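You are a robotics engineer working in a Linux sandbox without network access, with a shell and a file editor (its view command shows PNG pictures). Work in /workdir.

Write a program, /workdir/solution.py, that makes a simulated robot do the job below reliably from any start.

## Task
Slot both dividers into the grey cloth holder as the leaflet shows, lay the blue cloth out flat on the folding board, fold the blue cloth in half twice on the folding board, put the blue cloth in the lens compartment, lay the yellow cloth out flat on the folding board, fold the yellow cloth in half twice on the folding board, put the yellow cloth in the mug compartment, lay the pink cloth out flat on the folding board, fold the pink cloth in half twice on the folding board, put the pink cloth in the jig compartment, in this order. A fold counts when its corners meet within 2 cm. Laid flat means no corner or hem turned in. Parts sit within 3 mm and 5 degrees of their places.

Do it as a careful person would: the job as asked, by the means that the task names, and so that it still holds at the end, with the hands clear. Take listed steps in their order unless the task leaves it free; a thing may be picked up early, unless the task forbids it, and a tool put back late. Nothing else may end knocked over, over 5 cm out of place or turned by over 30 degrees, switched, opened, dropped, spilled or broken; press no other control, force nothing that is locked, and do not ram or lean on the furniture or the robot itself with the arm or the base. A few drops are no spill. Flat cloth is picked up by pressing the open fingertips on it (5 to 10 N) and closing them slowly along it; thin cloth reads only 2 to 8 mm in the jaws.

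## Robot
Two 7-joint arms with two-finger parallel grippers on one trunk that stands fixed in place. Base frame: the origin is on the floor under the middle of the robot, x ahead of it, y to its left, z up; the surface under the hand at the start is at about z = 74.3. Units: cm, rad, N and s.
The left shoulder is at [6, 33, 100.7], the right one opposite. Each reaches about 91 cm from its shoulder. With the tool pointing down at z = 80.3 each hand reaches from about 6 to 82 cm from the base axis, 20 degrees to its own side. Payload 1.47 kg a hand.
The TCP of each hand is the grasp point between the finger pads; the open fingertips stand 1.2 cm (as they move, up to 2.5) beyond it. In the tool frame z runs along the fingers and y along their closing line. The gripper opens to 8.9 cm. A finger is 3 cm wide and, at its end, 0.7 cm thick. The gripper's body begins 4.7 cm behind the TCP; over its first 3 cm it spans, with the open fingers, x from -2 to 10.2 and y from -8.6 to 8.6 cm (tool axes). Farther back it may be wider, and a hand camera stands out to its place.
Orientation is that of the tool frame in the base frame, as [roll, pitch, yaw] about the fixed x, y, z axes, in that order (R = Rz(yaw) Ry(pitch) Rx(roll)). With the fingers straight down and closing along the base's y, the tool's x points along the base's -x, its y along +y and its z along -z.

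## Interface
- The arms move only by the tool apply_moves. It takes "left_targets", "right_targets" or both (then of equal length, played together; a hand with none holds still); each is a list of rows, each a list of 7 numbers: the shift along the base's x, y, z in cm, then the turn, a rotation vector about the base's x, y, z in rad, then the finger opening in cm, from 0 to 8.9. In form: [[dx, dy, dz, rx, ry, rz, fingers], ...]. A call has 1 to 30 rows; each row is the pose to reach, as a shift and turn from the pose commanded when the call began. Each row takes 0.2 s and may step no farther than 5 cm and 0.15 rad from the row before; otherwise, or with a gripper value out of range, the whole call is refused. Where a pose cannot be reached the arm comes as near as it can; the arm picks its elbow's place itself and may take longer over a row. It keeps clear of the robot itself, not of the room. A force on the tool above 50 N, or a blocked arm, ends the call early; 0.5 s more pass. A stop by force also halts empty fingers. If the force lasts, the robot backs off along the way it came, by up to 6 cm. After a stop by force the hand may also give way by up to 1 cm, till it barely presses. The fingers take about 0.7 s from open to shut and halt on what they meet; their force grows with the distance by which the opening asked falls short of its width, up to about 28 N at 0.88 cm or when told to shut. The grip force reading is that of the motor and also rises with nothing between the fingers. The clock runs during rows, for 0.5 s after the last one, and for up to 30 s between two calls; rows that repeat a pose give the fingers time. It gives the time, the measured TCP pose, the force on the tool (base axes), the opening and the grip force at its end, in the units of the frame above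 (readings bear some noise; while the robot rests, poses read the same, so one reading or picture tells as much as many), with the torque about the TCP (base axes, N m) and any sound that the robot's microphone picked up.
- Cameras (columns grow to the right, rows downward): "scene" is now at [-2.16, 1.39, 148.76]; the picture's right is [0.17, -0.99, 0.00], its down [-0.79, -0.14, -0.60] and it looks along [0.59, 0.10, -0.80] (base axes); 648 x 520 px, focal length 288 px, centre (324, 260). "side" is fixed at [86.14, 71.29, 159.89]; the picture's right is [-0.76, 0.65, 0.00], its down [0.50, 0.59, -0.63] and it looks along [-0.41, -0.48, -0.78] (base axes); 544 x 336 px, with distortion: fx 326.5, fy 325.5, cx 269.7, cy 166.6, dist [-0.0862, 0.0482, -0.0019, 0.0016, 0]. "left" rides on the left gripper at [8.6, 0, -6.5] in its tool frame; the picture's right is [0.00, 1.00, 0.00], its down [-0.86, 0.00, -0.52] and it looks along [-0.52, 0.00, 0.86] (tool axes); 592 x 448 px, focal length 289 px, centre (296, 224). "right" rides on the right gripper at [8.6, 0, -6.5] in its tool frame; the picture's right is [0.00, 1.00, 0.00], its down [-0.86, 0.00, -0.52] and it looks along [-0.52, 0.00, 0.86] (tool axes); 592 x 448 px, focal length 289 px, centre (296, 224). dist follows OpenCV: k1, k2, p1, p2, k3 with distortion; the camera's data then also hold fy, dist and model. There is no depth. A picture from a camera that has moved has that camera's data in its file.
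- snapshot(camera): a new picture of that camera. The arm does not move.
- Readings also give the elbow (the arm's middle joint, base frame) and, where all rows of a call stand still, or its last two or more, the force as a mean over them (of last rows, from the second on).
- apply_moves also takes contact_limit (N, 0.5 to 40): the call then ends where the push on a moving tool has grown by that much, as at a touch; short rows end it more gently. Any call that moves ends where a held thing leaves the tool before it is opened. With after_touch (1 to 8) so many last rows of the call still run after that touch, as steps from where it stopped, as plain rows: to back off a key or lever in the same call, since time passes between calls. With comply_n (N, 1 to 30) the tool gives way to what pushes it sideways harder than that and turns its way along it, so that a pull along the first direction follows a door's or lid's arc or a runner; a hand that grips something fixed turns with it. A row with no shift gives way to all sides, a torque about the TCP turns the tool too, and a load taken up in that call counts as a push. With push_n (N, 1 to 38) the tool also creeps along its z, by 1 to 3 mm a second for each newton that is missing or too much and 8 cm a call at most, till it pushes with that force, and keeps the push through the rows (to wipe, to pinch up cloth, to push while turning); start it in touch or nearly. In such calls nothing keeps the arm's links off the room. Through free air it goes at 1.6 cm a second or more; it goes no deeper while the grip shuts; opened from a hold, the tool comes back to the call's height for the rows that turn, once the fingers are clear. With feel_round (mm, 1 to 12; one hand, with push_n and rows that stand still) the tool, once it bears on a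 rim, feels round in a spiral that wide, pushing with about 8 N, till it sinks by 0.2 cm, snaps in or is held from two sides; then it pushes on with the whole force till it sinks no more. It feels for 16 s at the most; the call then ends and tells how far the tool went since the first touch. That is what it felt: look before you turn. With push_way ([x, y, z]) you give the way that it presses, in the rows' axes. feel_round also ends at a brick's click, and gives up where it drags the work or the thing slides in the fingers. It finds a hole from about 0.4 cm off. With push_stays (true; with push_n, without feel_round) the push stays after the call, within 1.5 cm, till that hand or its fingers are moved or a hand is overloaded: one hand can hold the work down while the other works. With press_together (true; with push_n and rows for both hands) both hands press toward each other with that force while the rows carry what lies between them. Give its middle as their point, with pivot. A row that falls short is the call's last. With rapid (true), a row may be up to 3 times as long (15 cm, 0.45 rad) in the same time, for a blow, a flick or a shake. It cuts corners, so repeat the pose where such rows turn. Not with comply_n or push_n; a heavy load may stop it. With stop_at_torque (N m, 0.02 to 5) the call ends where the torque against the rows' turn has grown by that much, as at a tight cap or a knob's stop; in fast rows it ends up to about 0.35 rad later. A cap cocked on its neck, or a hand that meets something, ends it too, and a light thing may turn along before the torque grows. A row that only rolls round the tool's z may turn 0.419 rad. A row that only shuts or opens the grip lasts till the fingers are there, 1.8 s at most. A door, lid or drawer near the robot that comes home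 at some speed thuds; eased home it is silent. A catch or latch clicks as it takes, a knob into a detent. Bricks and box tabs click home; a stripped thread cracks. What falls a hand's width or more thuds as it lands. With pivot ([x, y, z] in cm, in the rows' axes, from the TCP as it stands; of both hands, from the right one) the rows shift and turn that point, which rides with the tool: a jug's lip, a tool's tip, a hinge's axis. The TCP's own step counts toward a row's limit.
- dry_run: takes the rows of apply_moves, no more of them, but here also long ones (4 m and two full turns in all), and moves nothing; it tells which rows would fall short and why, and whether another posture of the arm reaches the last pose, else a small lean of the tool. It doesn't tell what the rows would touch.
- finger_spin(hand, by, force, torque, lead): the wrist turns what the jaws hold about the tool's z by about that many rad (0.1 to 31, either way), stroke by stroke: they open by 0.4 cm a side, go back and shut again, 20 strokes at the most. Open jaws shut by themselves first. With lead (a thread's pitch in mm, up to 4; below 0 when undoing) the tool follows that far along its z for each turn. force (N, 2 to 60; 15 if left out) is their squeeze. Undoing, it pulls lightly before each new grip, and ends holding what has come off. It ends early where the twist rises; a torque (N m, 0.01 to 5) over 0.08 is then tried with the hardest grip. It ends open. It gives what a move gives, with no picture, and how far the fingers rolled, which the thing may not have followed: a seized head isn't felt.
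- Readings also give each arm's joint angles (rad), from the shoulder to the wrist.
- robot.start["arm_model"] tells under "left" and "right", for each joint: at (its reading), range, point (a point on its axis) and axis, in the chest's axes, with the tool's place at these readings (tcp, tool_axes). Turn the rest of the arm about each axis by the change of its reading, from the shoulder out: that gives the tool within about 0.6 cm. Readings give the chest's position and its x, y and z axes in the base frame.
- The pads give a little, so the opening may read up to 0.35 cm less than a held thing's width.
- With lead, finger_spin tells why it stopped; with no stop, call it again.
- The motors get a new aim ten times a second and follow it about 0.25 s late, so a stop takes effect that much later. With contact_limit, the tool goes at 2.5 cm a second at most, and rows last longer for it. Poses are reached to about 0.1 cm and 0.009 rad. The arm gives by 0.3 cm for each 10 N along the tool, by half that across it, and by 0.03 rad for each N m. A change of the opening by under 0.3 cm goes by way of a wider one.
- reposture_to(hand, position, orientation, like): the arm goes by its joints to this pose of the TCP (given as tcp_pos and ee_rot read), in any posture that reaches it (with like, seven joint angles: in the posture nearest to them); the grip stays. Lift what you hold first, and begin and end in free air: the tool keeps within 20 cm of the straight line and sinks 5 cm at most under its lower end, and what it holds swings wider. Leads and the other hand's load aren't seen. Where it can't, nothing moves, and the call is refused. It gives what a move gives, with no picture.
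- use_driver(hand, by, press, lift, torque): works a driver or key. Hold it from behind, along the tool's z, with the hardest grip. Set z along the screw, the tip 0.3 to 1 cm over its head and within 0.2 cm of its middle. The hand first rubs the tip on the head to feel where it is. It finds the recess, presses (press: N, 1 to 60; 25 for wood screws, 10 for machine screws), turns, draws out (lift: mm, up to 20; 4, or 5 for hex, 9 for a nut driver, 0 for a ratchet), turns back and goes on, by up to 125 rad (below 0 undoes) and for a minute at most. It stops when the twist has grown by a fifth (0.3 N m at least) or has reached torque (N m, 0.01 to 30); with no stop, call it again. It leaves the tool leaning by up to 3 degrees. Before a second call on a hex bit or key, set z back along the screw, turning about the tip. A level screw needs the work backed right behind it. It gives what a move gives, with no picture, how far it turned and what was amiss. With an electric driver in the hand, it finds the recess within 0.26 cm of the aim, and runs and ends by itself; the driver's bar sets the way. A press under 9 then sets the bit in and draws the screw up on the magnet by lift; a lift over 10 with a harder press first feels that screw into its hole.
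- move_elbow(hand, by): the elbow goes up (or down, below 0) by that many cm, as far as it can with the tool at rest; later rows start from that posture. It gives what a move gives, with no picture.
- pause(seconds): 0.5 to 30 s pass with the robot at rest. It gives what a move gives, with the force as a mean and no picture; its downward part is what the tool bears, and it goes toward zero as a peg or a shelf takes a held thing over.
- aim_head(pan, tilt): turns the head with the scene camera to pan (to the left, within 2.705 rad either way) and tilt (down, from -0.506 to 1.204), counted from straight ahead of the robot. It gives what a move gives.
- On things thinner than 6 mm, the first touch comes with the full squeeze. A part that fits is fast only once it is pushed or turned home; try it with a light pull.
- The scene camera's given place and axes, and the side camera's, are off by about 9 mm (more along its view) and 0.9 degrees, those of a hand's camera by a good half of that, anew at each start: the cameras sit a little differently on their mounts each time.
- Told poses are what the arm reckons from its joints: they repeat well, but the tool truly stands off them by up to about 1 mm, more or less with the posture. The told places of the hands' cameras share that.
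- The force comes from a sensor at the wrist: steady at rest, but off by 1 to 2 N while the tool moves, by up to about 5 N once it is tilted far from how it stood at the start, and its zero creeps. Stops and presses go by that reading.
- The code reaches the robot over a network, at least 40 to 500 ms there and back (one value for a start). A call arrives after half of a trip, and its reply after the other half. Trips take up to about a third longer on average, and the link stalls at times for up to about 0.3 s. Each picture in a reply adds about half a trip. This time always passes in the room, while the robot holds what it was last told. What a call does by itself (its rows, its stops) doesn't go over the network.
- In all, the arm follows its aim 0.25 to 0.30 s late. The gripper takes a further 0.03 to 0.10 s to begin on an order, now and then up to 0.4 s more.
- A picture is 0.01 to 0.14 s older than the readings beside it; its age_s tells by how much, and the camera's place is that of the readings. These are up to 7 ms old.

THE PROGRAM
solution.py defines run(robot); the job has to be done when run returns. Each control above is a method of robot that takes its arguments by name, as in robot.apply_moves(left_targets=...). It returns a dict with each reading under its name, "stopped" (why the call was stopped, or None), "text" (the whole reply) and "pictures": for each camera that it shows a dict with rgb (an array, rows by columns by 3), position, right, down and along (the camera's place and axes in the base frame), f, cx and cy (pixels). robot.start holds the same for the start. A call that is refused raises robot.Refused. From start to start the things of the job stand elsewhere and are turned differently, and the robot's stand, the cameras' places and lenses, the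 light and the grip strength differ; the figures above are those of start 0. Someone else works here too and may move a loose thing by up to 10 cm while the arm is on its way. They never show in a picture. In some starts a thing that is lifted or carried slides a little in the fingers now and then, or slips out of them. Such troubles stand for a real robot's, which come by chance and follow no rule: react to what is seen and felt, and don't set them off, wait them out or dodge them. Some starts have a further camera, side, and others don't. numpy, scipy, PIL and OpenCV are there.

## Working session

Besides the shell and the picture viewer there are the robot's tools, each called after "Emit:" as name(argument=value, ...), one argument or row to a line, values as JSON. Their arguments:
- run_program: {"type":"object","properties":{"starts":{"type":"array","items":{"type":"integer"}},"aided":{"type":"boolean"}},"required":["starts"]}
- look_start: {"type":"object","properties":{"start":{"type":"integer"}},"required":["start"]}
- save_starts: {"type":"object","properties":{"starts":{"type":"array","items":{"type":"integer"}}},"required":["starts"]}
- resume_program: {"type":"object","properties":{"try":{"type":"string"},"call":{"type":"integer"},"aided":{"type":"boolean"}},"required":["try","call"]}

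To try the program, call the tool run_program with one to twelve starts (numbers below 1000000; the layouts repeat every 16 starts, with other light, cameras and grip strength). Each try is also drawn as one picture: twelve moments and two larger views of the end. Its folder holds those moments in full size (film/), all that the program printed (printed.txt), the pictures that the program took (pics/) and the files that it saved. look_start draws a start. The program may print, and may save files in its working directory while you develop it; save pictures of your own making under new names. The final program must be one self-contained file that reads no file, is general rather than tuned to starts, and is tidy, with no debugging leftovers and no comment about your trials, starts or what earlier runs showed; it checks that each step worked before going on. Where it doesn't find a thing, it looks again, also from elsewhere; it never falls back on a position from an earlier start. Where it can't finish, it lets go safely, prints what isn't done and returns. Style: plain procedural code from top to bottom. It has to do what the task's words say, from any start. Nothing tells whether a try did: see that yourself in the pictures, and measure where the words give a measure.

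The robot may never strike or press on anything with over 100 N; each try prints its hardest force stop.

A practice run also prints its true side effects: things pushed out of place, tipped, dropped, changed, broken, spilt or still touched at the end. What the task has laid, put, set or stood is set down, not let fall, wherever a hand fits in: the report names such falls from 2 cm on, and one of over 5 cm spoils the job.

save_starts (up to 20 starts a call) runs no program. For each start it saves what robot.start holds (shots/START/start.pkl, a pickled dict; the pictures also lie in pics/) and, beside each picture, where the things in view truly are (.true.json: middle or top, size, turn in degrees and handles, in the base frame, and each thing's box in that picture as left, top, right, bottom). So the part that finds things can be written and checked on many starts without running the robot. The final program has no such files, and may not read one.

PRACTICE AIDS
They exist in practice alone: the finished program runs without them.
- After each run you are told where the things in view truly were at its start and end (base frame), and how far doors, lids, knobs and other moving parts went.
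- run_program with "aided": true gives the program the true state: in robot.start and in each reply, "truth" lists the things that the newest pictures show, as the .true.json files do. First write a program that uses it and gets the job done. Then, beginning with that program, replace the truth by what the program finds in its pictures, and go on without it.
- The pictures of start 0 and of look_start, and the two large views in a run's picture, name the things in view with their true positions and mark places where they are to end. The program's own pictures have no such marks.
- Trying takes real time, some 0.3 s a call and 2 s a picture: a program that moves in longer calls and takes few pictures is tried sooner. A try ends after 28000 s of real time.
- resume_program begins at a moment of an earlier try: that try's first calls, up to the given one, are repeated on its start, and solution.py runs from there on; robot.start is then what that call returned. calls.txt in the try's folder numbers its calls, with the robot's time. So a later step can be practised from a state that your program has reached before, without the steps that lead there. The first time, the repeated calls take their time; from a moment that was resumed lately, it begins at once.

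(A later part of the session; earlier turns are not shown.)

```bash
cd /workdir; cat src/30_survey.py src/40_dividers.py
```

```text
# ---------------------------------------------------------------- board and holder

def thin_lines(view):
    """Per pixel, how much brighter it is than a dark, grey ground close around it."""
    grey = cv2.GaussianBlur(view["rgb"].astype(np.float32).mean(axis=2), (0, 0), 0.7)
    ground = cv2.morphologyEx(grey, cv2.MORPH_OPEN, np.ones((7, 7)))
    return (grey - ground) / (ground + 10)


def find_board(view, z):
    """The folding board's frame, from its white grid, or None."""
    points = level_grid((5, -90), (100, 90), z, 4)
    lines, _ = resample(view, thin_lines(view), points)
    lines = cv2.GaussianBlur(np.minimum(lines, 0.12), (0, 0), 1.2)[::2, ::2]
    patch = level_grid((-20, -20), (20.1, 20.1), 0, 2)
    best, frame = 0.7, None
    for yaw in np.radians(np.arange(-44, 46, 2)):
        local = np.abs(into_frame(np.array([0, 0, 0, yaw]), patch.reshape(-1, 3))[:, :2])
        off = np.minimum(local, np.abs(local - GRID)).min(axis=1)
        inside = local.max(axis=1) < GRID + 1
        pattern = np.exp(-(off / 0.6) ** 2) * inside
        pattern = (pattern - pattern[inside].mean()) * inside
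        pattern = (pattern / pattern[pattern > 0].sum() / 0.04).reshape(patch.shape[:2])
        _, score, _, (i, j) = cv2.minMaxLoc(cv2.filter2D(lines, -1, pattern, borderType=cv2.BORDER_CONSTANT))
        if score > best:
            best, frame = score, np.append(points[2 * j, 2 * i], yaw)
    return frame


def board_crossings(view, frame):
    """The crossings of the board's white lines, as pairs of place on the board and pixel."""
    lines = thin_lines(view)
    across = np.arange(-0.9, 0.91, 0.03)
    along = np.concatenate([np.arange(-11.5, -1, 0.1), np.arange(1.1, 11.55, 0.1)])
    fitted = {}
    for axis, place in itertools.product((0, 1), (-GRID, 0, GRID)):
        local = np.zeros((len(along), len(across), 3))
        local[..., axis], local[..., 1 - axis] = np.meshgrid(place + across, along)
        strip, seen = resample(view, lines, from_frame(frame, local.reshape(-1, 3)).reshape(local.shape))
        strip = gaussian_filter1d(strip.reshape(-1, 7, len(across)).mean(axis=1), 2, axis=1)
        good = seen.reshape(len(strip), -1).all(axis=1) & (strip.max(axis=1) - np.median(strip, axis=1) > 0.06)
        weight = np.maximum(strip - 0.6 * strip.max(axis=1, keepdims=True), 0) + 1e-9
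        found, at = weight @ across / weight.sum(axis=1), along.reshape(-1, 7).mean(axis=1)
        for slack in (0.4, 0.15, 0.06, 0.06):
            if good.sum() < 17:
                break
            line = np.polyfit(at[good], found[good], 1)
            good &= np.abs(np.polyval(line, at) - found) < slack
        else:
            fitted[axis, place] = line + [0, place]
    pairs = []
    for x, y in itertools.product((-GRID, 0, GRID), repeat=2):
        if (0, x) in fitted and (1, y) in fitted:
            (a, b), (c, d) = fitted[0, x], fitted[1, y]
            crossing = np.append(np.linalg.solve([[1, -a], [-c, 1]], [b, d]), 0)
            pairs.append(((x, y, 0), project(view, from_frame(frame, crossing))))
    return pairs


def find_labels(view, z):
    """The middles of the coloured labels on the holder's floor that this view shows whole."""
    found = {}
    for colour in LABELS:
        for outline in patches(colourfulness(view, colour) > (0.42 if colour == "yellow" else 0.3), 60):
            if not in_picture(view, outline).all():
                continue
            hull = cv2.convexHull(on_level(view, outline, z)[:, :2].astype(np.float32))
            short, long = sorted(cv2.minAreaRect(hull)[1])
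            if abs(short - 4) < 0.9 and abs(long - 10) < 1 and cv2.contourArea(hull) > 0.85 * short * long:
                found[colour] = np.append(middle_of(hull), z)
    return found


def holder_frame(labels):
    """The holder's frame from two or three of its labels, or None if they do not fit it."""
    if len(labels) < 2:
        return None
    seen = np.array(list(labels.values()))
    own = np.array([LABELS[colour] for colour in labels])
    a, b = (own - own.mean(axis=0)) @ [1, 1j, 0], (seen - seen.mean(axis=0)) @ [1, 1j, 0]
    frame = np.array([0, 0, 0, np.angle(np.vdot(a, b))])
    frame[:3] = (seen - from_frame(frame, own)).mean(axis=0)
    return frame if np.abs(seen - from_frame(frame, own)).max() < 1.0 else None


def calibrate(job, sightings):
    """Fit both hand cameras' mounts and the frames of board and holder to all sightings."""
    def unpack(x):
        mounts = {"left": x[:6], "right": x[6:12]}
        return mounts, {"board": np.insert(x[12:15], 2, job["board"][2]), "holder": x[15:19]}

    def misfit(x):
        mounts, frames = unpack(x)
        errors = [x[:12] / np.tile([0.6, 0.6, 0.6, 0.012, 0.012, 0.012], 2) * 1.5]
        for picture, thing, pairs in sightings:
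            own, pixels = map(np.array, zip(*pairs))
            errors.append((project(mounted(picture, mounts), from_frame(frames[thing], own)) - pixels).ravel())
        return np.concatenate(errors)

    first = np.concatenate([np.zeros(12), job["board"][[0, 1, 3]], job["holder"]])
    fit = least_squares(misfit, first, loss="soft_l1", x_scale="jac")
    job["mount"], frames = unpack(fit.x)
    job.update(frames)
    return np.median(np.abs(fit.fun[12:]))


def parked(job, hand):
    """A pose that leaves the board to the other hand and in view of the head."""
    place = from_frame(job["board"], [-3, 36 * SIDE[hand], 30])
    return pose(place, place[2], azimuth(job, hand, place), opening=WIDE)


def park(job, hands=HANDS):
    ways = {h: parked(job, h) for h in hands}
    ways = {h: q for h, q in ways.items() if np.linalg.norm((q - job["pose"][h])[:3]) > 2}
    if ways:
        move(job, ways)
    for hand in hands:
        untwist(job, hand)


def head_search(job, finder):
    """What the finder makes of the head's picture, turning the head if need be, or None."""
    found = finder(look(job, "scene"))
    if found is None:
        first = job["reply"]["head pan, tilt"]
        for pan in (0.45, -0.45, 0.9, -0.9):
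            job["robot"].aim_head(pan=first[0] + pan, tilt=first[1])
            found = finder(look(job, "scene"))
            if found is not None:
                break
        job["robot"].aim_head(pan=first[0], tilt=first[1])
    return found


def hand_search(job, finder, places):
    """What the finder makes of a close look at one of these places, or None."""
    for place in places:
        hand = min(HANDS, key=lambda h: np.linalg.norm(parked(job, h)[:3] - place))
        park(job, [OTHER[hand]])
        found = finder(look_at(job, hand, place, 46))
        if found is not None:
            return found
    return None


def locate_board(job):
    def finder(view):
        return find_board(view, WORK_LEVEL)

    for _ in range(3):
        job["board"] = head_search(job, finder)
        if job["board"] is not None:
            return
        move(job, {h: changed(job["pose"][h], by=(0, 15 * SIDE[h], 0)) for h in HANDS})
    raise Unfinished("the folding board is not to be seen")


def locate_holder(job):
    def finder(view):
        return holder_frame(find_labels(view, job["board"][2]))

    job["holder"] = head_search(job, finder)
    if job["holder"] is None:
        job["holder"] = hand_search(job, finder, from_frame(job["board"], [[0, y, 0] for y in (-35, -50, 35)]))
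    if job["holder"] is None:
        raise Unfinished("the cloth holder is not to be seen")


def views_round(job, hand, frame, height):
    """Looks at a place from both sides with the hand turned alike, and from above with it turned."""
    ahead = azimuth(job, hand, frame)
    for swing, aside in ((-1.3, 0), (0, -12), (0, 12), (1.3, 0)):
        target = frame[:3] + np.append(aside * heading(ahead + np.pi / 2), 0)
        yield look_at(job, hand, target, height, ahead + swing, -0.1 * heading(ahead + swing))


def front_edge(job, pictures):
    """Where the table ends in front of the board: the place along the board's x at which the brightness jumps."""
    local = level_grid((-28, -14), (-BOARD / 2 - 0.7, 14), -BOARD_THICK, 10)
    points = from_frame(job["board"], local.reshape(-1, 3)).reshape(local.shape)
    jumps = 0
    for picture in pictures:
        grey, seen = resample(mounted(picture, job["mount"]), picture["rgb"].astype(np.float32).mean(axis=2), points)
        jumps += (np.diff(grey, axis=1) * (seen[:, 1:] & seen[:, :-1])).sum(axis=0)
    return local[0, np.abs(gaussian_filter1d(jumps, 1)).argmax(), 0] + 0.05


def survey(job):
    """Find board and holder, feel the board's height and calibrate the hand cameras on them."""
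    locate_board(job)
    park(job)
    locate_holder(job)
    sightings = []
    job["level"] = {}
    for hand in HANDS:
        park(job, [OTHER[hand]])
        for view in views_round(job, hand, job["board"], 38):
            seen = find_board(view, job["board"][2])
            if seen is not None and np.linalg.norm(seen - job["board"]) < 7:
                job["board"] = seen
                sightings.append((view, "board", board_crossings(view, seen)))
        move(job, {hand: within_reach(job, hand, pose(job["board"], job["board"][2] + 3, job["pose"][hand][3] - 0.7))})
        touch_down(job, hand, job["board"][2] - 3, step=0.45)
        job["level"][hand] = job["pose"][hand][2]
        rise(job, [hand], job["level"][hand] + 15)
    for view in views_round(job, "right", job["holder"], 30):
        labels = find_labels(view, job["holder"][2])
        sightings.append((view, "holder", [(LABELS[c], project(view, labels[c])) for c in labels]))
    job["board"][2] = np.mean(list(job["level"].values()))
    job["table"] = job["board"][2] - BOARD_THICK
    if calibrate(job, [s for s in sightings if s[2]]) > 2:
        raise Unfinished("the views of board and holder do not agree")
    job["front"] = front_edge(job, [picture for picture, thing, _ in sightings if thing == "board"])


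# ---------------------------------------------------------------- dividers

def find_divider(view, colour, z, slack):
    """The middle and yaw of a divider's top edge, if it is seen whole near this height, or None."""
    points = level_grid(view["eye"][:2] - (40, 95), view["eye"][:2] + 95, z, 3)
    strength = colourfulness(view, colour) / (0.55 if colour == "orange" else 0.3)
    strength = cv2.morphologyEx(strength, cv2.MORPH_CLOSE, np.ones((5, 5)))
    for outline in patches(resample(view, strength, points)[0] > 1, 100):
        rough = points[outline[:, 1], outline[:, 0], :2]
        short, long = sorted(cv2.minAreaRect(rough.astype(np.float32))[1])
        if short > 8 or abs(long - DIVIDER_LENGTH) > slack + 3:
            continue
        fine = level_grid(rough.min(axis=0) - 1, rough.max(axis=0) + 1, z, 20)
        outline = patches(resample(view, strength, fine)[0] > 1, 0)[0]
        edge = fine[outline[:, 1], outline[:, 0], :2] - view["eye"][:2]
        along = np.linalg.svd(edge - edge.mean(axis=0), full_matrices=False)[2][0]
        away = np.array([-along[1], along[0]])
        away *= np.sign(edge.mean(axis=0) @ away)
        u, v = edge @ along, edge @ away
        far = (v > v.mean()) & (np.abs(u - u.mean()) < 13)
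        for limit in (0.4, 0.2, 0.1):
            line = np.polyfit(u[far], v[far], 1)
            off = np.abs(np.polyval(line, u) - v)
            far = off < max(limit * slack, np.percentile(off, 5))
        ends = u[off < 0.4 * slack]
        if far.sum() < 400 or abs(np.ptp(ends) - DIVIDER_LENGTH) > slack:
            continue
        mid = (ends.min() + ends.max()) / 2
        middle = view["eye"][:2] + mid * along + (np.polyval(line, mid) - DIVIDER_THICK / 2) * away
        return np.array([*middle, z, bearing(along + line[0] * away)])
    return None


def divider_view(job, hand, frame):
    """A close look at a divider, from a little before its face."""
    facing = wrapped(frame[3] + np.pi / 2, azimuth(job, hand, frame), np.pi)
    return look_at(job, hand, frame[:3] - np.append(5 * heading(facing), 0), 30, facing, 0.17 * heading(facing))


def edge_grip(top, yaw, offset, lean, pitch=0.0):
    """The pose that holds an upright divider by its top edge, some way back from its middle."""
    along = np.append(heading(yaw), 0)
    axes = Rotation.from_rotvec(pitch * along).as_matrix() @ tool_axes(pose(top, 0, yaw, lean * along))
    return pose_of(top[:3] - offset * along - [0, 0, 2.6 - lean], axes, yaw, 0)


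def plan_divider(job, frame, seat):
    """Hand, grip and seated pose for a divider, with the hand as upright as its reach allows."""
    def comfortable(hand, q):
        return 21 < stretch(job, hand, q) < ARM_LENGTH - 1.2 and abs(q[3] - azimuth(job, hand, q)) < 2.5

    def yaws(hand, place):
        ahead = azimuth(job, hand, place)
        return sorted((wrapped(place[3] + flip, ahead) for flip in (0, np.pi)), key=lambda yaw: abs(yaw - ahead))

    holds = itertools.product(HANDS, (3.5, 5, 6.5, 8, 9.5), np.arange(0, 0.61, 0.1), np.arange(-8, 9) * 0.03)
    for hand, offset, lean, pitch in sorted(holds, key=lambda h: 3 * SIDE[h[0]] + h[1] / 6 + 2 * h[2] + 90 * h[3] ** 2):
        pairs = itertools.product(yaws(hand, frame), yaws(hand, seat))
        for yaw, seat_yaw in sorted(pairs, key=lambda pair: round(abs(pair[0] - pair[1]) / 1.5)):
            grip, seated = edge_grip(frame, yaw, offset, lean, pitch), edge_grip(seat, seat_yaw, offset, lean)
            if comfortable(hand, grip) and comfortable(hand, dipped(seated, seat, DIP, 0)):
                return hand, grip, seated
    raise Unfinished("it stands out of reach")


def holds_divider(job, hand):
    return abs(job["reply"][hand + "_opening"] - DIVIDER_THICK) < 0.25


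def dipped(q, seat, tilt, depth):
    """A seated pose, raised and tipped so that the divider's near end is this deep under the rim."""
    along = np.append(heading(q[3]), 0)
    corner = seat[:3] - DIVIDER_LENGTH / 2 * along - [0, 0, DIVIDER_HEIGHT]
    turn = Rotation.from_rotvec(tilt * np.cross(along, [0, 0, 1]))
    tip = corner + turn.apply(q[:3] - corner) + [0, 0, DIVIDER_HEIGHT - depth]
    return pose_of(tip, turn.as_matrix() @ tool_axes(q), q[3], 0)


def fetch_divider(job, hand, grip, seated, seat):
    """Pick the divider up and bring it over its slots. True if it is still held there."""
    park(job, [OTHER[hand]])
    ready = changed(grip, opening=2.4)
    move(job, {hand: [changed(ready, by=(*-4 * heading(azimuth(job, hand, grip)), 11)), changed(ready, by=(0, 0, 4))]})
    if not move(job, {hand: ready}, step=1, contact_limit=6):
        return False
    set_fingers(job, [hand], 0, 3)
    if not holds_divider(job, hand):
        return False
    move(job, {hand: changed(grip, by=(0, 0, 2.5))}, step=0.8)
    along = heading(seated[3])
    offset, lean = (seat - seated[:4])[:2] @ along, seated[4:6] @ along
    over = [edge_grip(seat + [0, 0, 6.5, 0], yaw, offset, lean) for yaw in np.linspace(grip[3], seated[3], 6)]
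    move(job, {hand: [changed(grip, z=over[0][2]), *over]}, step=3.5)
    return holds_divider(job, hand)


def pitching_torque(job, hand):
    """The torque on the hand that would turn a held divider in its own plane."""
    return np.array(job["reply"][hand + "_ft_torque"]) @ tool_axes(job["pose"][hand])[:, 1]


def insert_divider(job, hand, seated, seat):
    """Dip the near end into its slot, keep it against the wall and lower the far end into the other."""
    back = -np.append(heading(seated[3]), 0)
    first = changed(dipped(seated, seat, DIP, 1.1), by=-0.3 * back)
    move(job, {hand: changed(first, by=(0, 0, 2.2))}, step=0.7, hold=2)
    free = pitching_torque(job, hand)
    move(job, {hand: first}, step=0.5, hold=2)
    if abs(pitching_torque(job, hand) - free) > 0.24:
        return False
    if move(job, {hand: changed(first, by=1.2 * back)}, step=0.06, contact_limit=3):
        return False
    shift = (job["pose"][hand] - first)[:3] @ back - 0.3
    level = changed(dipped(seated, seat, 0, 1.3), by=(shift + 0.12) * back)
    move(job, {hand: level}, step=0.2, turn=0.012, push_n=3, push_way=back.tolist())
    level = changed(job["pose"][hand], by=-0.06 * back)
    move(job, {hand: changed(level, z=seated[2] - 0.3)}, step=0.3, comply_n=1.5, contact_limit=12)
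    return holds_divider(job, hand) and job["pose"][hand][2] < seated[2] + 0.9


def let_divider_go(job, hand):
    set_fingers(job, [hand], 2.4, 3)
    rise(job, [hand], job["pose"][hand][2] + 4, step=1.5)


def stand_on_board(job, hand, seated, seat):
    """Stand the held divider on the folding board, from where it can be picked up anew."""
    along = heading(seated[3])
    offset, lean = (seat - seated[:4])[:2] @ along, seated[4:6] @ along
    yaw = wrapped(job["board"][3] + np.pi / 2, azimuth(job, hand, job["board"]), np.pi)
    rise(job, [hand], seated[2] + 9, step=0.8)
    way = [edge_grip(seat + [0, 0, 9, 0], a, offset, lean) for a in np.linspace(seated[3], yaw, 6)]
    stood = edge_grip(job["board"] + [0, 0, DIVIDER_HEIGHT, 0], yaw, offset, lean)
    move(job, {hand: [*way, changed(stood, by=(0, 0, 9)), changed(stood, by=(0, 0, 3))]})
    touch_down(job, hand, stood[2] - 1, force=9)


def pressed_home(job, seat):
    """Press on both ends of a divider. True if they are both level with the holder's rim."""
    yaw = wrapped(seat[3] + np.pi / 2, azimuth(job, "right", seat), np.pi)
    rise(job, ["right"], seat[2] + 6)
    for end in (-13, 13):
        over = within_reach(job, "right", pose(seat[:2] + end * heading(seat[3]), seat[2] + 6, yaw))
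        move(job, {"right": [over, changed(over, z=seat[2] + 1.2)]})
        top = touch_down(job, "right", seat[2] - 0.7, force=8)
        rise(job, ["right"], seat[2] + 6)
        if top is None or top > seat[2] + 0.22:
            return False
    return True


def sits_in_slots(job, colour, seat):
    frame = find_divider(divider_view(job, "right", seat), colour, seat[2], 1.5)
    if frame is None:
        return False
    askew = abs(wrapped(frame[3] - seat[3], 0, np.pi)) * DIVIDER_LENGTH / 2
    return abs(into_frame(seat, frame[:3])[1]) + askew < 0.55 and pressed_home(job, frame)


def locate_divider(job, colour):
    """Where a divider stands, from a close look, or None."""
    top = job["board"][2] + DIVIDER_HEIGHT

    def finder(view):
        return find_divider(view, colour, top, 5)

    park(job)
    frame = head_search(job, finder)
    if frame is None:
        places = from_frame(job["board"], [[16, 0, 0], [16, -20, 0], [16, 20, 0]])
        frame = hand_search(job, finder, [*places, job["holder"][:3]])
    for _ in range(3):
        if frame is None:
            break
        view = divider_view(job, "right", frame)
        close = find_divider(view, colour, top, 1.5)
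        if close is not None and np.linalg.norm((close - frame)[:2]) < 5:
            return close
        frame = finder(view)
    return None


def slot_divider(job, colour):
    home = job["holder"] + [0, 0, 0, SLOTS[colour]]
    home[2] = job["level"]["right"] + HOLDER_FLOOR + DIVIDER_HEIGHT
    for aside, askew in ((0, 0), (0, 0), (0, 1), (0, -1), (1, 0), (-1, 0), (0, 0), (0, 0)):
        frame = locate_divider(job, colour)
        if frame is None:
            continue
        seat = home + [*0.25 * aside * heading(home[3] + np.pi / 2), 0, 0.015 * askew]
        hand, grip, seated = plan_divider(job, frame, seat)
        inserted = fetch_divider(job, hand, grip, seated, seat) and insert_divider(job, hand, seated, seat)
        if not inserted and holds_divider(job, hand):
            stand_on_board(job, hand, seated, seat)
        let_divider_go(job, hand)
        rise(job, [hand], home[2] + 8)
        if inserted:
            park(job, ["left"])
            if sits_in_slots(job, colour, seat):
                return
    raise Unfinished("it would not go into its slots")
```

```bash
cd /workdir; cat src/45_outline.py src/60_fold.py src/99_run.py
```

```text
# ---------------------------------------------------------------- the shape of a cloth

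def cross(a, b):
    return a[..., 0] * b[..., 1] - a[..., 1] * b[..., 0]


def area_of(outline):
    return cross(outline, np.roll(outline, -1, axis=0)).sum() / 2


def depth_in(outline, point):
    """How far a point lies inside an outline; below zero outside."""
    return cv2.pointPolygonTest(outline.astype(np.float32), (float(point[0]), float(point[1])), True)


def cloth_share(view, colour):
    """Per pixel, the part of it that is covered by something of the cloth's colour."""
    sure = colourfulness(view, colour) > (0.45 if colour == "yellow" else 0.25)
    sure = cv2.morphologyEx(sure.astype(np.uint8), cv2.MORPH_OPEN, np.ones((3, 3)))
    tint = cv2.GaussianBlur(view["rgb"].astype(np.float32), (0, 0), 0.6) @ np.float32(TINTS[colour])
    inner, outer = cv2.erode(sure, np.ones((5, 5))), 1 - cv2.dilate(sure, np.ones((7, 7)))
    high, low = (cv2.GaussianBlur(tint * part, (0, 0), 2.5) / (cv2.GaussianBlur(np.float32(part), (0, 0), 2.5) + 1e-4)
                 for part in (inner, outer))
    share = np.clip((tint - low) / np.maximum(high - low, 12), 0, 1)
    return np.where(inner | outer, inner, share).astype(np.float32)


def evenly_spaced(outline):
    """The outline, smoothed, running anticlockwise, with a point every millimetre."""
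    outline = gaussian_filter1d(outline[::int(np.sign(area_of(outline)))], 1.5, axis=0, mode="wrap")
    closed = np.vstack([outline, outline[:1]])
    run = np.append(0, np.cumsum(np.linalg.norm(np.diff(closed, axis=0), axis=1)))
    return np.transpose([np.interp(np.arange(0, run[-1], 0.1), run, c) for c in closed.T])


def cloth_outline(view, colour, z):
    """The outline of the cloth as if it lay at this height, or None. Labels and table legs are too slim for it."""
    share = cloth_share(view, colour)
    points = level_grid((5, -110), (110, 100), z, 2)
    covered = (resample(view, share, points)[0] > 0.5).astype(np.uint8)
    depth = cv2.distanceTransform(covered, cv2.DIST_L2, 5) / 2
    if depth.max() < 3.3:
        return None
    parts = cv2.connectedComponents(covered)[1]
    rough = points[(parts == parts.flat[depth.argmax()]) & (depth > 2.2), :2]
    fine = level_grid(rough.min(axis=0) - 8, rough.max(axis=0) + 8, z, 10)
    outline = patches(resample(view, share, fine)[0] > 0.5, 0)[0]
    return evenly_spaced(fine[outline[:, 1], outline[:, 0], :2])


def fitted_line(points):
    """A point on the best line through these points, its direction along them, and their scatter."""
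    middle = points.mean(axis=0)
    way = np.linalg.svd(points - middle, full_matrices=False)[2][0]
    way *= np.sign((points[-1] - points[0]) @ way)
    return middle, way, np.std(cross(points - middle, way))


def stretch_of(outline, first, last):
    return outline.take(range(first, last if last > first else last + len(outline)), axis=0, mode="wrap")


def corners_of(outline):
    """The outline's corners in turn. Their flaw is 0 if sharp and square, and about 1 if doubtful."""
    before, after = outline - np.roll(outline, 25, axis=0), np.roll(outline, -25, axis=0) - outline
    bend = gaussian_filter1d(np.arctan2(cross(before, after), (before * after).sum(axis=1)), 2, mode="wrap")
    found = []
    for i in np.flatnonzero((bend > 0.5) & (bend == maximum_filter1d(bend, 51, mode="wrap"))):
        a, into, rough_a = fitted_line(stretch_of(outline, i - 55, i - 10))
        b, out, rough_b = fitted_line(stretch_of(outline, i + 10, i + 55))
        place = a + into * cross(b - a, out) / max(cross(into, out), 0.3)
        blunt = np.linalg.norm(stretch_of(outline, i - 15, i + 15) - place, axis=1).min()
        askew = np.arctan2(cross(into, out), into @ out) - np.pi / 2
        flaw = np.linalg.norm([askew / 0.6, blunt / 1.2, rough_a / 0.35, rough_b / 0.35])
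        found.append({"index": i, "place": place if blunt < 0.7 else outline[i], "flaw": min(flaw, 1.5)})
    return found


def edges_of(outline):
    """The long stretches between two corners, with a flaw that is low for a whole edge of the cloth."""
    found = []
    for first, last in itertools.permutations(corners_of(outline), 2):
        chord = last["place"] - first["place"]
        between = stretch_of(outline, first["index"], last["index"])
        bulge = np.abs(cross(between - first["place"], unit(chord))).max()
        spare = np.linalg.norm(chord) - CLOTH
        misfit = spare / 1.5 if spare > 0 else min(-spare / 5, 0.7 - spare / 15)
        if HANDS_APART + 3 < np.linalg.norm(chord) and bulge < 6:
            found.append({"ends": (first["place"], last["place"]), "span": np.linalg.norm(chord),
                          "length": min(max(len(between) / 10, CLOTH + spare), CLOTH + spare + 2, CLOTH),
                          "flaw": np.linalg.norm([first["flaw"], last["flaw"], bulge / 3, misfit])})
    return found


def quadrangle(outline):
    """The four-sided figure that fits an outline: its corners, anticlockwise."""
    box = cv2.boxPoints(cv2.minAreaRect(outline.astype(np.float32)))
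    ends = sorted(np.linalg.norm(outline - corner, axis=1).argmin() for corner in box)
    sides = [stretch_of(outline, first, last) for first, last in zip(ends, np.roll(ends, -1))]
    found = []
    for before, after in zip(sides[-1:] + sides[:-1], sides):
        (a, into, _), (b, out, _) = fitted_line(before[-70:][:62]), fitted_line(after[:70][-62:])
        found.append(a + into * cross(b - a, out) / max(cross(into, out), 0.3))
    return np.array(found)


def side_lengths(figure):
    return np.linalg.norm(np.roll(figure, -1, axis=0) - figure, axis=1)


def fills(outline, sides, slack):
    """True if the outline is that of a rectangle with these two sides, or one that is shorter by up to the slack."""
    figure = quadrangle(outline)
    missing = max(-depth_in(outline, corner) for corner in figure)
    spare = np.sort(side_lengths(figure)) - np.repeat(sorted(sides), 2)
    return (area_of(outline) > np.prod(np.subtract(sides, 0.58 * slack)) and missing < 1.1
            and -slack < spare.min() and spare.max() < 1.3)


def lies_flat(outline):
    """True if the outline is that of the whole cloth, with no corner or hem turned in."""
    return fills(outline, (CLOTH, CLOTH), 2.3)


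def lies_double(outline):
    """True if the outline is that of a cloth folded along its weave rather than crumpled."""
    short, long = sorted(cv2.minAreaRect(outline.astype(np.float32))[1])
    return short < 0.64 * CLOTH and area_of(outline) > 0.8 * short * long


# ---------------------------------------------------------------- folding and stowing

def edge_towards(figure, direction):
    """The figure's corners, beginning with the two of the side that faces a direction."""
    middles = (figure + np.roll(figure, -1, axis=0)) / 2 - figure.mean(axis=0)
    return np.roll(figure, -np.argmax([unit(middle) @ heading(direction) for middle in middles]), axis=0)


def corner_in_view(job, hand, colour, guess, outward):
    """The tip of the corner that points that way near a place, or else the middle of the board."""
    view = look(job, hand)
    points = level_grid(guess - 7, guess + 7, job["board"][2] + 0.4, 10)
    covered = cv2.medianBlur(resample(view, cloth_share(view, colour), points)[0], 3) > 0.5
    found = points[covered, :2]
    return found[(found @ heading(outward)).argmax()] if len(found) else job["board"][:2]


def fold_once(job, colour, outline):
    """Lift the flat cloth by its far corners, lay its lower half down and bring those corners back on to its end.

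    Gives the outline of the strip, or None if the fold did not come out well."""
    forward, apart = job["board"][3], CLOTH - 2 * BITE - 0.4
    grips, _ = hem_grips(job, edge_towards(quadrangle(outline), forward)[:2])
    if not take_hem(job, colour, outline, grips):
        return None
    draw_out(job, apart, [(4, HANG + 4), (15, HANG + 4), (15, HANG + 1), (7, HANG - 4), (-8, 7), (-5, 10.5), (-2, 10), (1, 6)])
    left, right = (corner_in_view(job, h, colour, board_point(job, 7, SIDE[h] * CLOTH / 2), forward + SIDE[h] * np.pi / 4)
                   for h in HANDS)
    V.update(seen_left=rnd(left - job["board"][:2]), seen_right=rnd(right - job["board"][:2])); mark(job, colour, "servo")  #D
    slack, yaw = max(CLOTH - np.linalg.norm(left - right), 0), wrapped(bearing(left - right) - np.pi / 2, forward)
    if slack > 2.6 or abs(yaw - forward) > 0.14 or not holds_cloth(job, HANDS):
        spread(job, apart)
        return None
    x, y = on_board(job, (left + right) / 2)
    y -= 0.7 * np.clip(y, -slack / 2, slack / 2)        # a wave in the lower hem is on the side that falls short
    lay_hem(job, board_point(job, x, y) - INSET * heading(yaw), yaw, apart, 0.25)
    outline = find_cloth(job, colour, job["board"][:2], 38, 0.4)
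    V["fig"] = rnd(on_board(job, quadrangle(outline))); mark(job, colour, "end")  #D
    if fills(outline, (CLOTH, CLOTH / 2), 2.2):
        return outline
    shake_out(job, outline, 11)
    return None


def rolled(hold, xy, z, roll, opening=0.0):
    """The pose with the lower fingertip at a place and the fingers pointing forward by the roll.

    A hold tells which way is forward, to which side the camera stands out and how far the wrist leans to the left."""
    forward, side, pitch = hold
    turn = Rotation.from_euler("xyz", [-pitch, -roll, forward]).as_matrix()
    shorter = FINGER_LINK - np.sqrt(FINGER_LINK ** 2 - (opening / 2 - 0.9) ** 2)
    middle = np.append(xy, z) + turn @ [np.sign(roll) * opening / 2, 0, -shorter]
    return pose_of(middle, turn @ tool_axes(pose(xy, z, side * np.pi / 2)), forward + side * np.pi / 2, opening)


def scoop(job, hand, point, hold, layers):
    """Grip the cloth flat where it hangs over the table's edge: one finger lifts it from below, the other shuts on it."""
    corner = FINGER / 2 * np.sin(hold[2])
    under = min(job["front"] - on_board(job, point)[0] - 0.3 - corner * np.sin(SCOOP_ROLL), 1.5)
    room = np.clip(point[0] - PLATFORM - 3, 0, 1)
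    low = corner - (under - 0.05) / np.tan(SCOOP_ROLL) - room
    course = [(7, 6), (-0.4, 3), (-0.9, 1.2), (-0.4, -room), (under - 0.05, low), (under, 0.6),
              (SCOOP_DEPTH - 0.4, 0.9), (SCOOP_DEPTH, 1.0)]
    way = [rolled(hold, point + x * heading(hold[0]), job["table"] + z, SCOOP_ROLL, opening)
           for (x, z), opening in zip(course, [7.6] * 7 + [0])]

    def take(*steps, **options):
        return move(job, {hand: [way[i] for i in steps]}, **options)

    park(job, [OTHER[hand]])
    if take(0, 1):
        take(2, 3, 4, step=0.5, contact_limit=8)
        if take(5, 6, step=0.5, contact_limit=8) and take(7, step=0.4, hold=2):
            snap(job, [hand], "scoop"); mark(job, DBG["colour"], "pinched")  #D
            if 0.075 * layers < job["reply"][hand + "_opening"] < 0.3 + 0.16 * layers:
                return True
        take(6, 2, 1, step=0.5)
    take(0)
    return False


def grip_at_edge(job, hand, colour, outline, aside, share, hold, layers):
    """Turn the cloth's right side to the robot, slide it out over the table's edge and grip it at a share of its length.

    Gives the cloth's corners, with the two that droop reckoned from the far ones, or None."""
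    a, b, c, d = edge_towards(quadrangle(outline), job["board"][3] - np.pi / 2)
    left, right = np.linalg.norm(a - d), np.linalg.norm(b - c)
    lengthwise = layers == 2
    inside = 12.0 if lengthwise else 6.8
    goal = board_point(job, job["front"] - OVERHANG + inside, aside)
    for _ in range(6):
        outward = bearing(a + b - c - d) if lengthwise else bearing(c - d) - np.pi / 2
        turn = wrapped(job["board"][3] + np.pi - outward)
        point = (a + b) / 2 - inside * heading(outward)
        log("@edge", rnd(turn), rnd(goal - point), rnd(on_board(job, [a, b, c, d]), 1))  #D
        if abs(turn) > 0.05 * layers or np.any(np.abs(on_board(job, goal) - on_board(job, point)) > (0.35, 1.5)):
            shove(job, point, outward + (not lengthwise) * np.pi / 2, goal, turn)
        elif V.update(fig=rnd(on_board(job, [a, b, c, d]))) or mark(job, colour, "ready"): pass  #D
        elif scoop(job, hand, a + share * (b - a), hold, layers):
            return a, b, c, d
        outline = find_cloth(job, colour, goal + (left / 2 - inside) * heading(job["board"][3]), 42, 0.2 * layers)
        mark(job, colour, "shoved")  #D
        a, b, c, d = edge_towards(quadrangle(outline), job["board"][3] + np.pi)
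        if max(abs(np.linalg.norm(a - d) - left), abs(np.linalg.norm(b - c) - right)) > 3.5:
            break
        a, b = d + left * unit(a - d), c + right * unit(b - c)
    return None


def carry(job, hand, way, step, hold=0):
    """Move the hand with the cloth in it. If that is lost on the way, the hand opens and goes up."""
    move(job, {hand: way}, step=step, hold=hold)
    if holds_cloth(job, [hand]):
        return True
    let_cloth_go(job, [hand])
    return False


def slip_out(job, hand, goal, hold, z, roll, travel):
    """Raise the upper finger and draw the lower one out from under the edge."""
    back = -np.sign(roll) * heading(hold[0])
    mark(job, DBG["colour"], "held"); snap(job, [hand], "held")  #D
    move(job, {hand: rolled(hold, goal, z, roll, 2.4)}, step=0.3, hold=2)
    move(job, {hand: [rolled(hold, goal + travel * back, z + 0.3, roll * 0.7, 2.4),
                      rolled(hold, goal + (travel + 0.4) * back, z + 5, roll * 0.5, 2.4)]}, step=0.8)
    mark(job, DBG["colour"], "out")  #D


def pat(job, hand, point, outward):
    """Press the edge of a cloth down with the shut fingers, coming from inside so that it can't turn in."""
    yaw = job["pose"][hand][3]
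    course = [(4.5, 7), (4.5, 3.4), (2.2, 2.4), (1.5, 1.5)]
    move(job, {hand: [holding_pose(job, hand, point - x * heading(outward), job["board"][2] + z, yaw, (0, 0))
                      for x, z in course]}, step=1.5)
    touch_down(job, hand, job["board"][2], step=0.4)
    mark(job, DBG["colour"], "pat")  #D
    clear_cloth(job, [hand])


def midline(job):
    """Where the robot's middle lies across the board."""
    return on_board(job, np.mean(list(job["shoulder"].values()), axis=0))[1]


def fold_again(job, colour, outline):
    """Take one end of the strip at the table's edge and lay it on the other end. The outline then, or None."""
    forward, ahead = job["board"][3], heading(job["board"][3])
    aside = np.clip(midline(job) + 8, -8, 8)
    hold = forward, -1, np.arcsin(np.clip((midline(job) - aside - 8) / HAND_LENGTH, 0, 0.6))
    share, low, roll = 0.55, 1.8, -0.4
    figure = grip_at_edge(job, "left", colour, outline, aside, share, hold, 2)
    if figure is None:
        return None
    a, b, c, d = figure
    point = a + share * (b - a)
    start = point + SCOOP_DEPTH * ahead
    goal = c + (point - b) - (FLAP + 1.5 * (point - b) @ ahead) * ahead
    arc = [rolled(hold, start + (goal - start) * (t / 2 + (1 - np.cos(np.pi * t)) / 4),
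                  job["board"][2] + 0.9 + (low - 0.9) * t + 8.3 * np.sin(np.pi * t), SCOOP_ROLL + t * (roll - SCOOP_ROLL))
           for t in np.linspace(0, 1, 13)[1:]]
    if not carry(job, "left", arc, 1.6):
        return None
    slip_out(job, "left", goal, hold, job["board"][2] + low, roll, 3.0)
    pat(job, "left", c + 1.7 * unit(d - c), forward)
    outline = find_cloth(job, colour, (c + d) / 2 - CLOTH / 4 * ahead, 30, 0.8)
    V["fig"] = rnd(on_board(job, quadrangle(outline))); mark(job, colour, "end")  #D
    return outline if fills(outline, (CLOTH / 2 + 0.5, CLOTH / 2 + 0.5), 2.8) else None


def stow(job, colour, outline):
    """Take the folded cloth by its hems, tip it up, and tip it down again in its compartment. True if it lies there."""
    forward, centre = job["board"][3], from_frame(job["holder"], LABELS[colour])[:2]
    floor = job["board"][2] + HOLDER_FLOOR
    aside = min(max(midline(job) - 3, -8), midline(job) + 8) if midline(job) < 12 else midline(job) - 10
    hold, share, hang, low, roll = (forward, 1, 0), V["share3"], CLOTH / 2 - 3, 1.2, 0.55
    figure = grip_at_edge(job, "right", colour, outline, aside, share, hold, 4)
    if figure is None:
        return False
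    point = figure[0] + share * (figure[1] - figure[0])
    angles = np.linspace(0, np.pi / 2, 6)
    up = [rolled(hold, point + (SCOOP_DEPTH + 0.9 * hang * (1 - np.cos(t))) * heading(forward),
                 floor + 1 + hang * np.sin(t), SCOOP_ROLL - V["pivot"] * t) for t in angles[1:]]
    cramped = np.linalg.norm(centre - job["shoulder"]["right"][:2]) < 50 or centre[0] < PLATFORM + 30
    hold = wrapped(job["holder"][3], forward, np.pi / 2) - cramped * np.pi / 2, 1, 0
    ahead, left = heading(hold[0]), heading(hold[0] + np.pi / 2)
    goal = centre - 2.8 * ahead + (0.5 - share) * hang * left
    down = [rolled(hold, goal + 0.9 * hang * (1 - np.cos(t)) * ahead, floor + low + (hang + 1 - low) * np.sin(t),
                   roll - V["pivot"] * t) for t in angles[::-1]]
    down = [within_reach(job, "right", q) for q in [changed(down[0], by=(*-3 * ahead, z)) for z in (9, 2.5)] + down]
    if not (carry(job, "right", up + [changed(up[-1], by=(0, 0, 9))], 1.6) and carry(job, "right", down[:1], 2.5, 2)
            and not mark(job, colour, "up")  #D
            and carry(job, "right", down[1:], 1.2)):
        return False
    slip_out(job, "right", goal, hold, floor + low, roll, 2.2)
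    if V["pat3"]:
        pat(job, "right", centre - 6.2 * ahead - 4.6 * left, hold[0] + np.pi)
    outline = find_cloth(job, colour, centre, 30, 0.8)
    V["fig"] = rnd(on_board(job, quadrangle(outline))); mark(job, colour, "end")  #D
    return np.linalg.norm(middle_of(outline) - centre) < 2.5 and 0.2 < area_of(outline) / CLOTH ** 2 < 0.33


# ---------------------------------------------------------------- the job

def put_away(job, colour):
    """Lay a cloth out, fold it twice and stow it. After a step that did not come out well, begin it anew."""
    place = None
    for _ in range(6):
        DBG["round"] = _; variants(job, colour, _); stage("L", colour)  #D
        outline = lay_out(job, colour, place)
        place = job["board"][:2]
        stage("F1", colour)  #D
        outline = fold_once(job, colour, outline)
        stage("F2", colour)  #D
        if outline is not None:
            outline = fold_again(job, colour, outline)
        stage("S", colour)  #D
        if outline is not None and stow(job, colour, outline):
            return
    raise Unfinished("its folds would not come out well")


def let_all_go(job):
    """Set down whatever a hand still holds, open the fingers and take the hands up."""
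    for hand in HANDS:
        if job["opening"][hand] == 0 and job["reply"][hand + "_opening"] > 0.02:
            touch_down(job, hand, WORK_LEVEL + 1.5, step=0.5)
        set_fingers(job, [hand], max(job["opening"][hand], 2.4), 3)
        rise(job, [hand], WORK_LEVEL + 20, step=2)


def run(robot):
    job = connect(robot)
    steps = [(f"slot the {colour} divider", slot_divider, colour) for colour in SLOTS]
    steps += [(f"lay out, fold and stow the {colour} cloth", put_away, colour) for colour in LABELS]
    try:
        survey(job)
        while steps:
            _, step, colour = steps[0]
            step(job, colour)
            steps.pop(0)
        park(job)
    except (Unfinished, robot.Refused) as trouble:
        log("@FAIL", trouble)  #D
        let_all_go(job)
        print(f"Stopped, as {trouble}. Not done: " + "; ".join(text for text, _, _ in steps))
```

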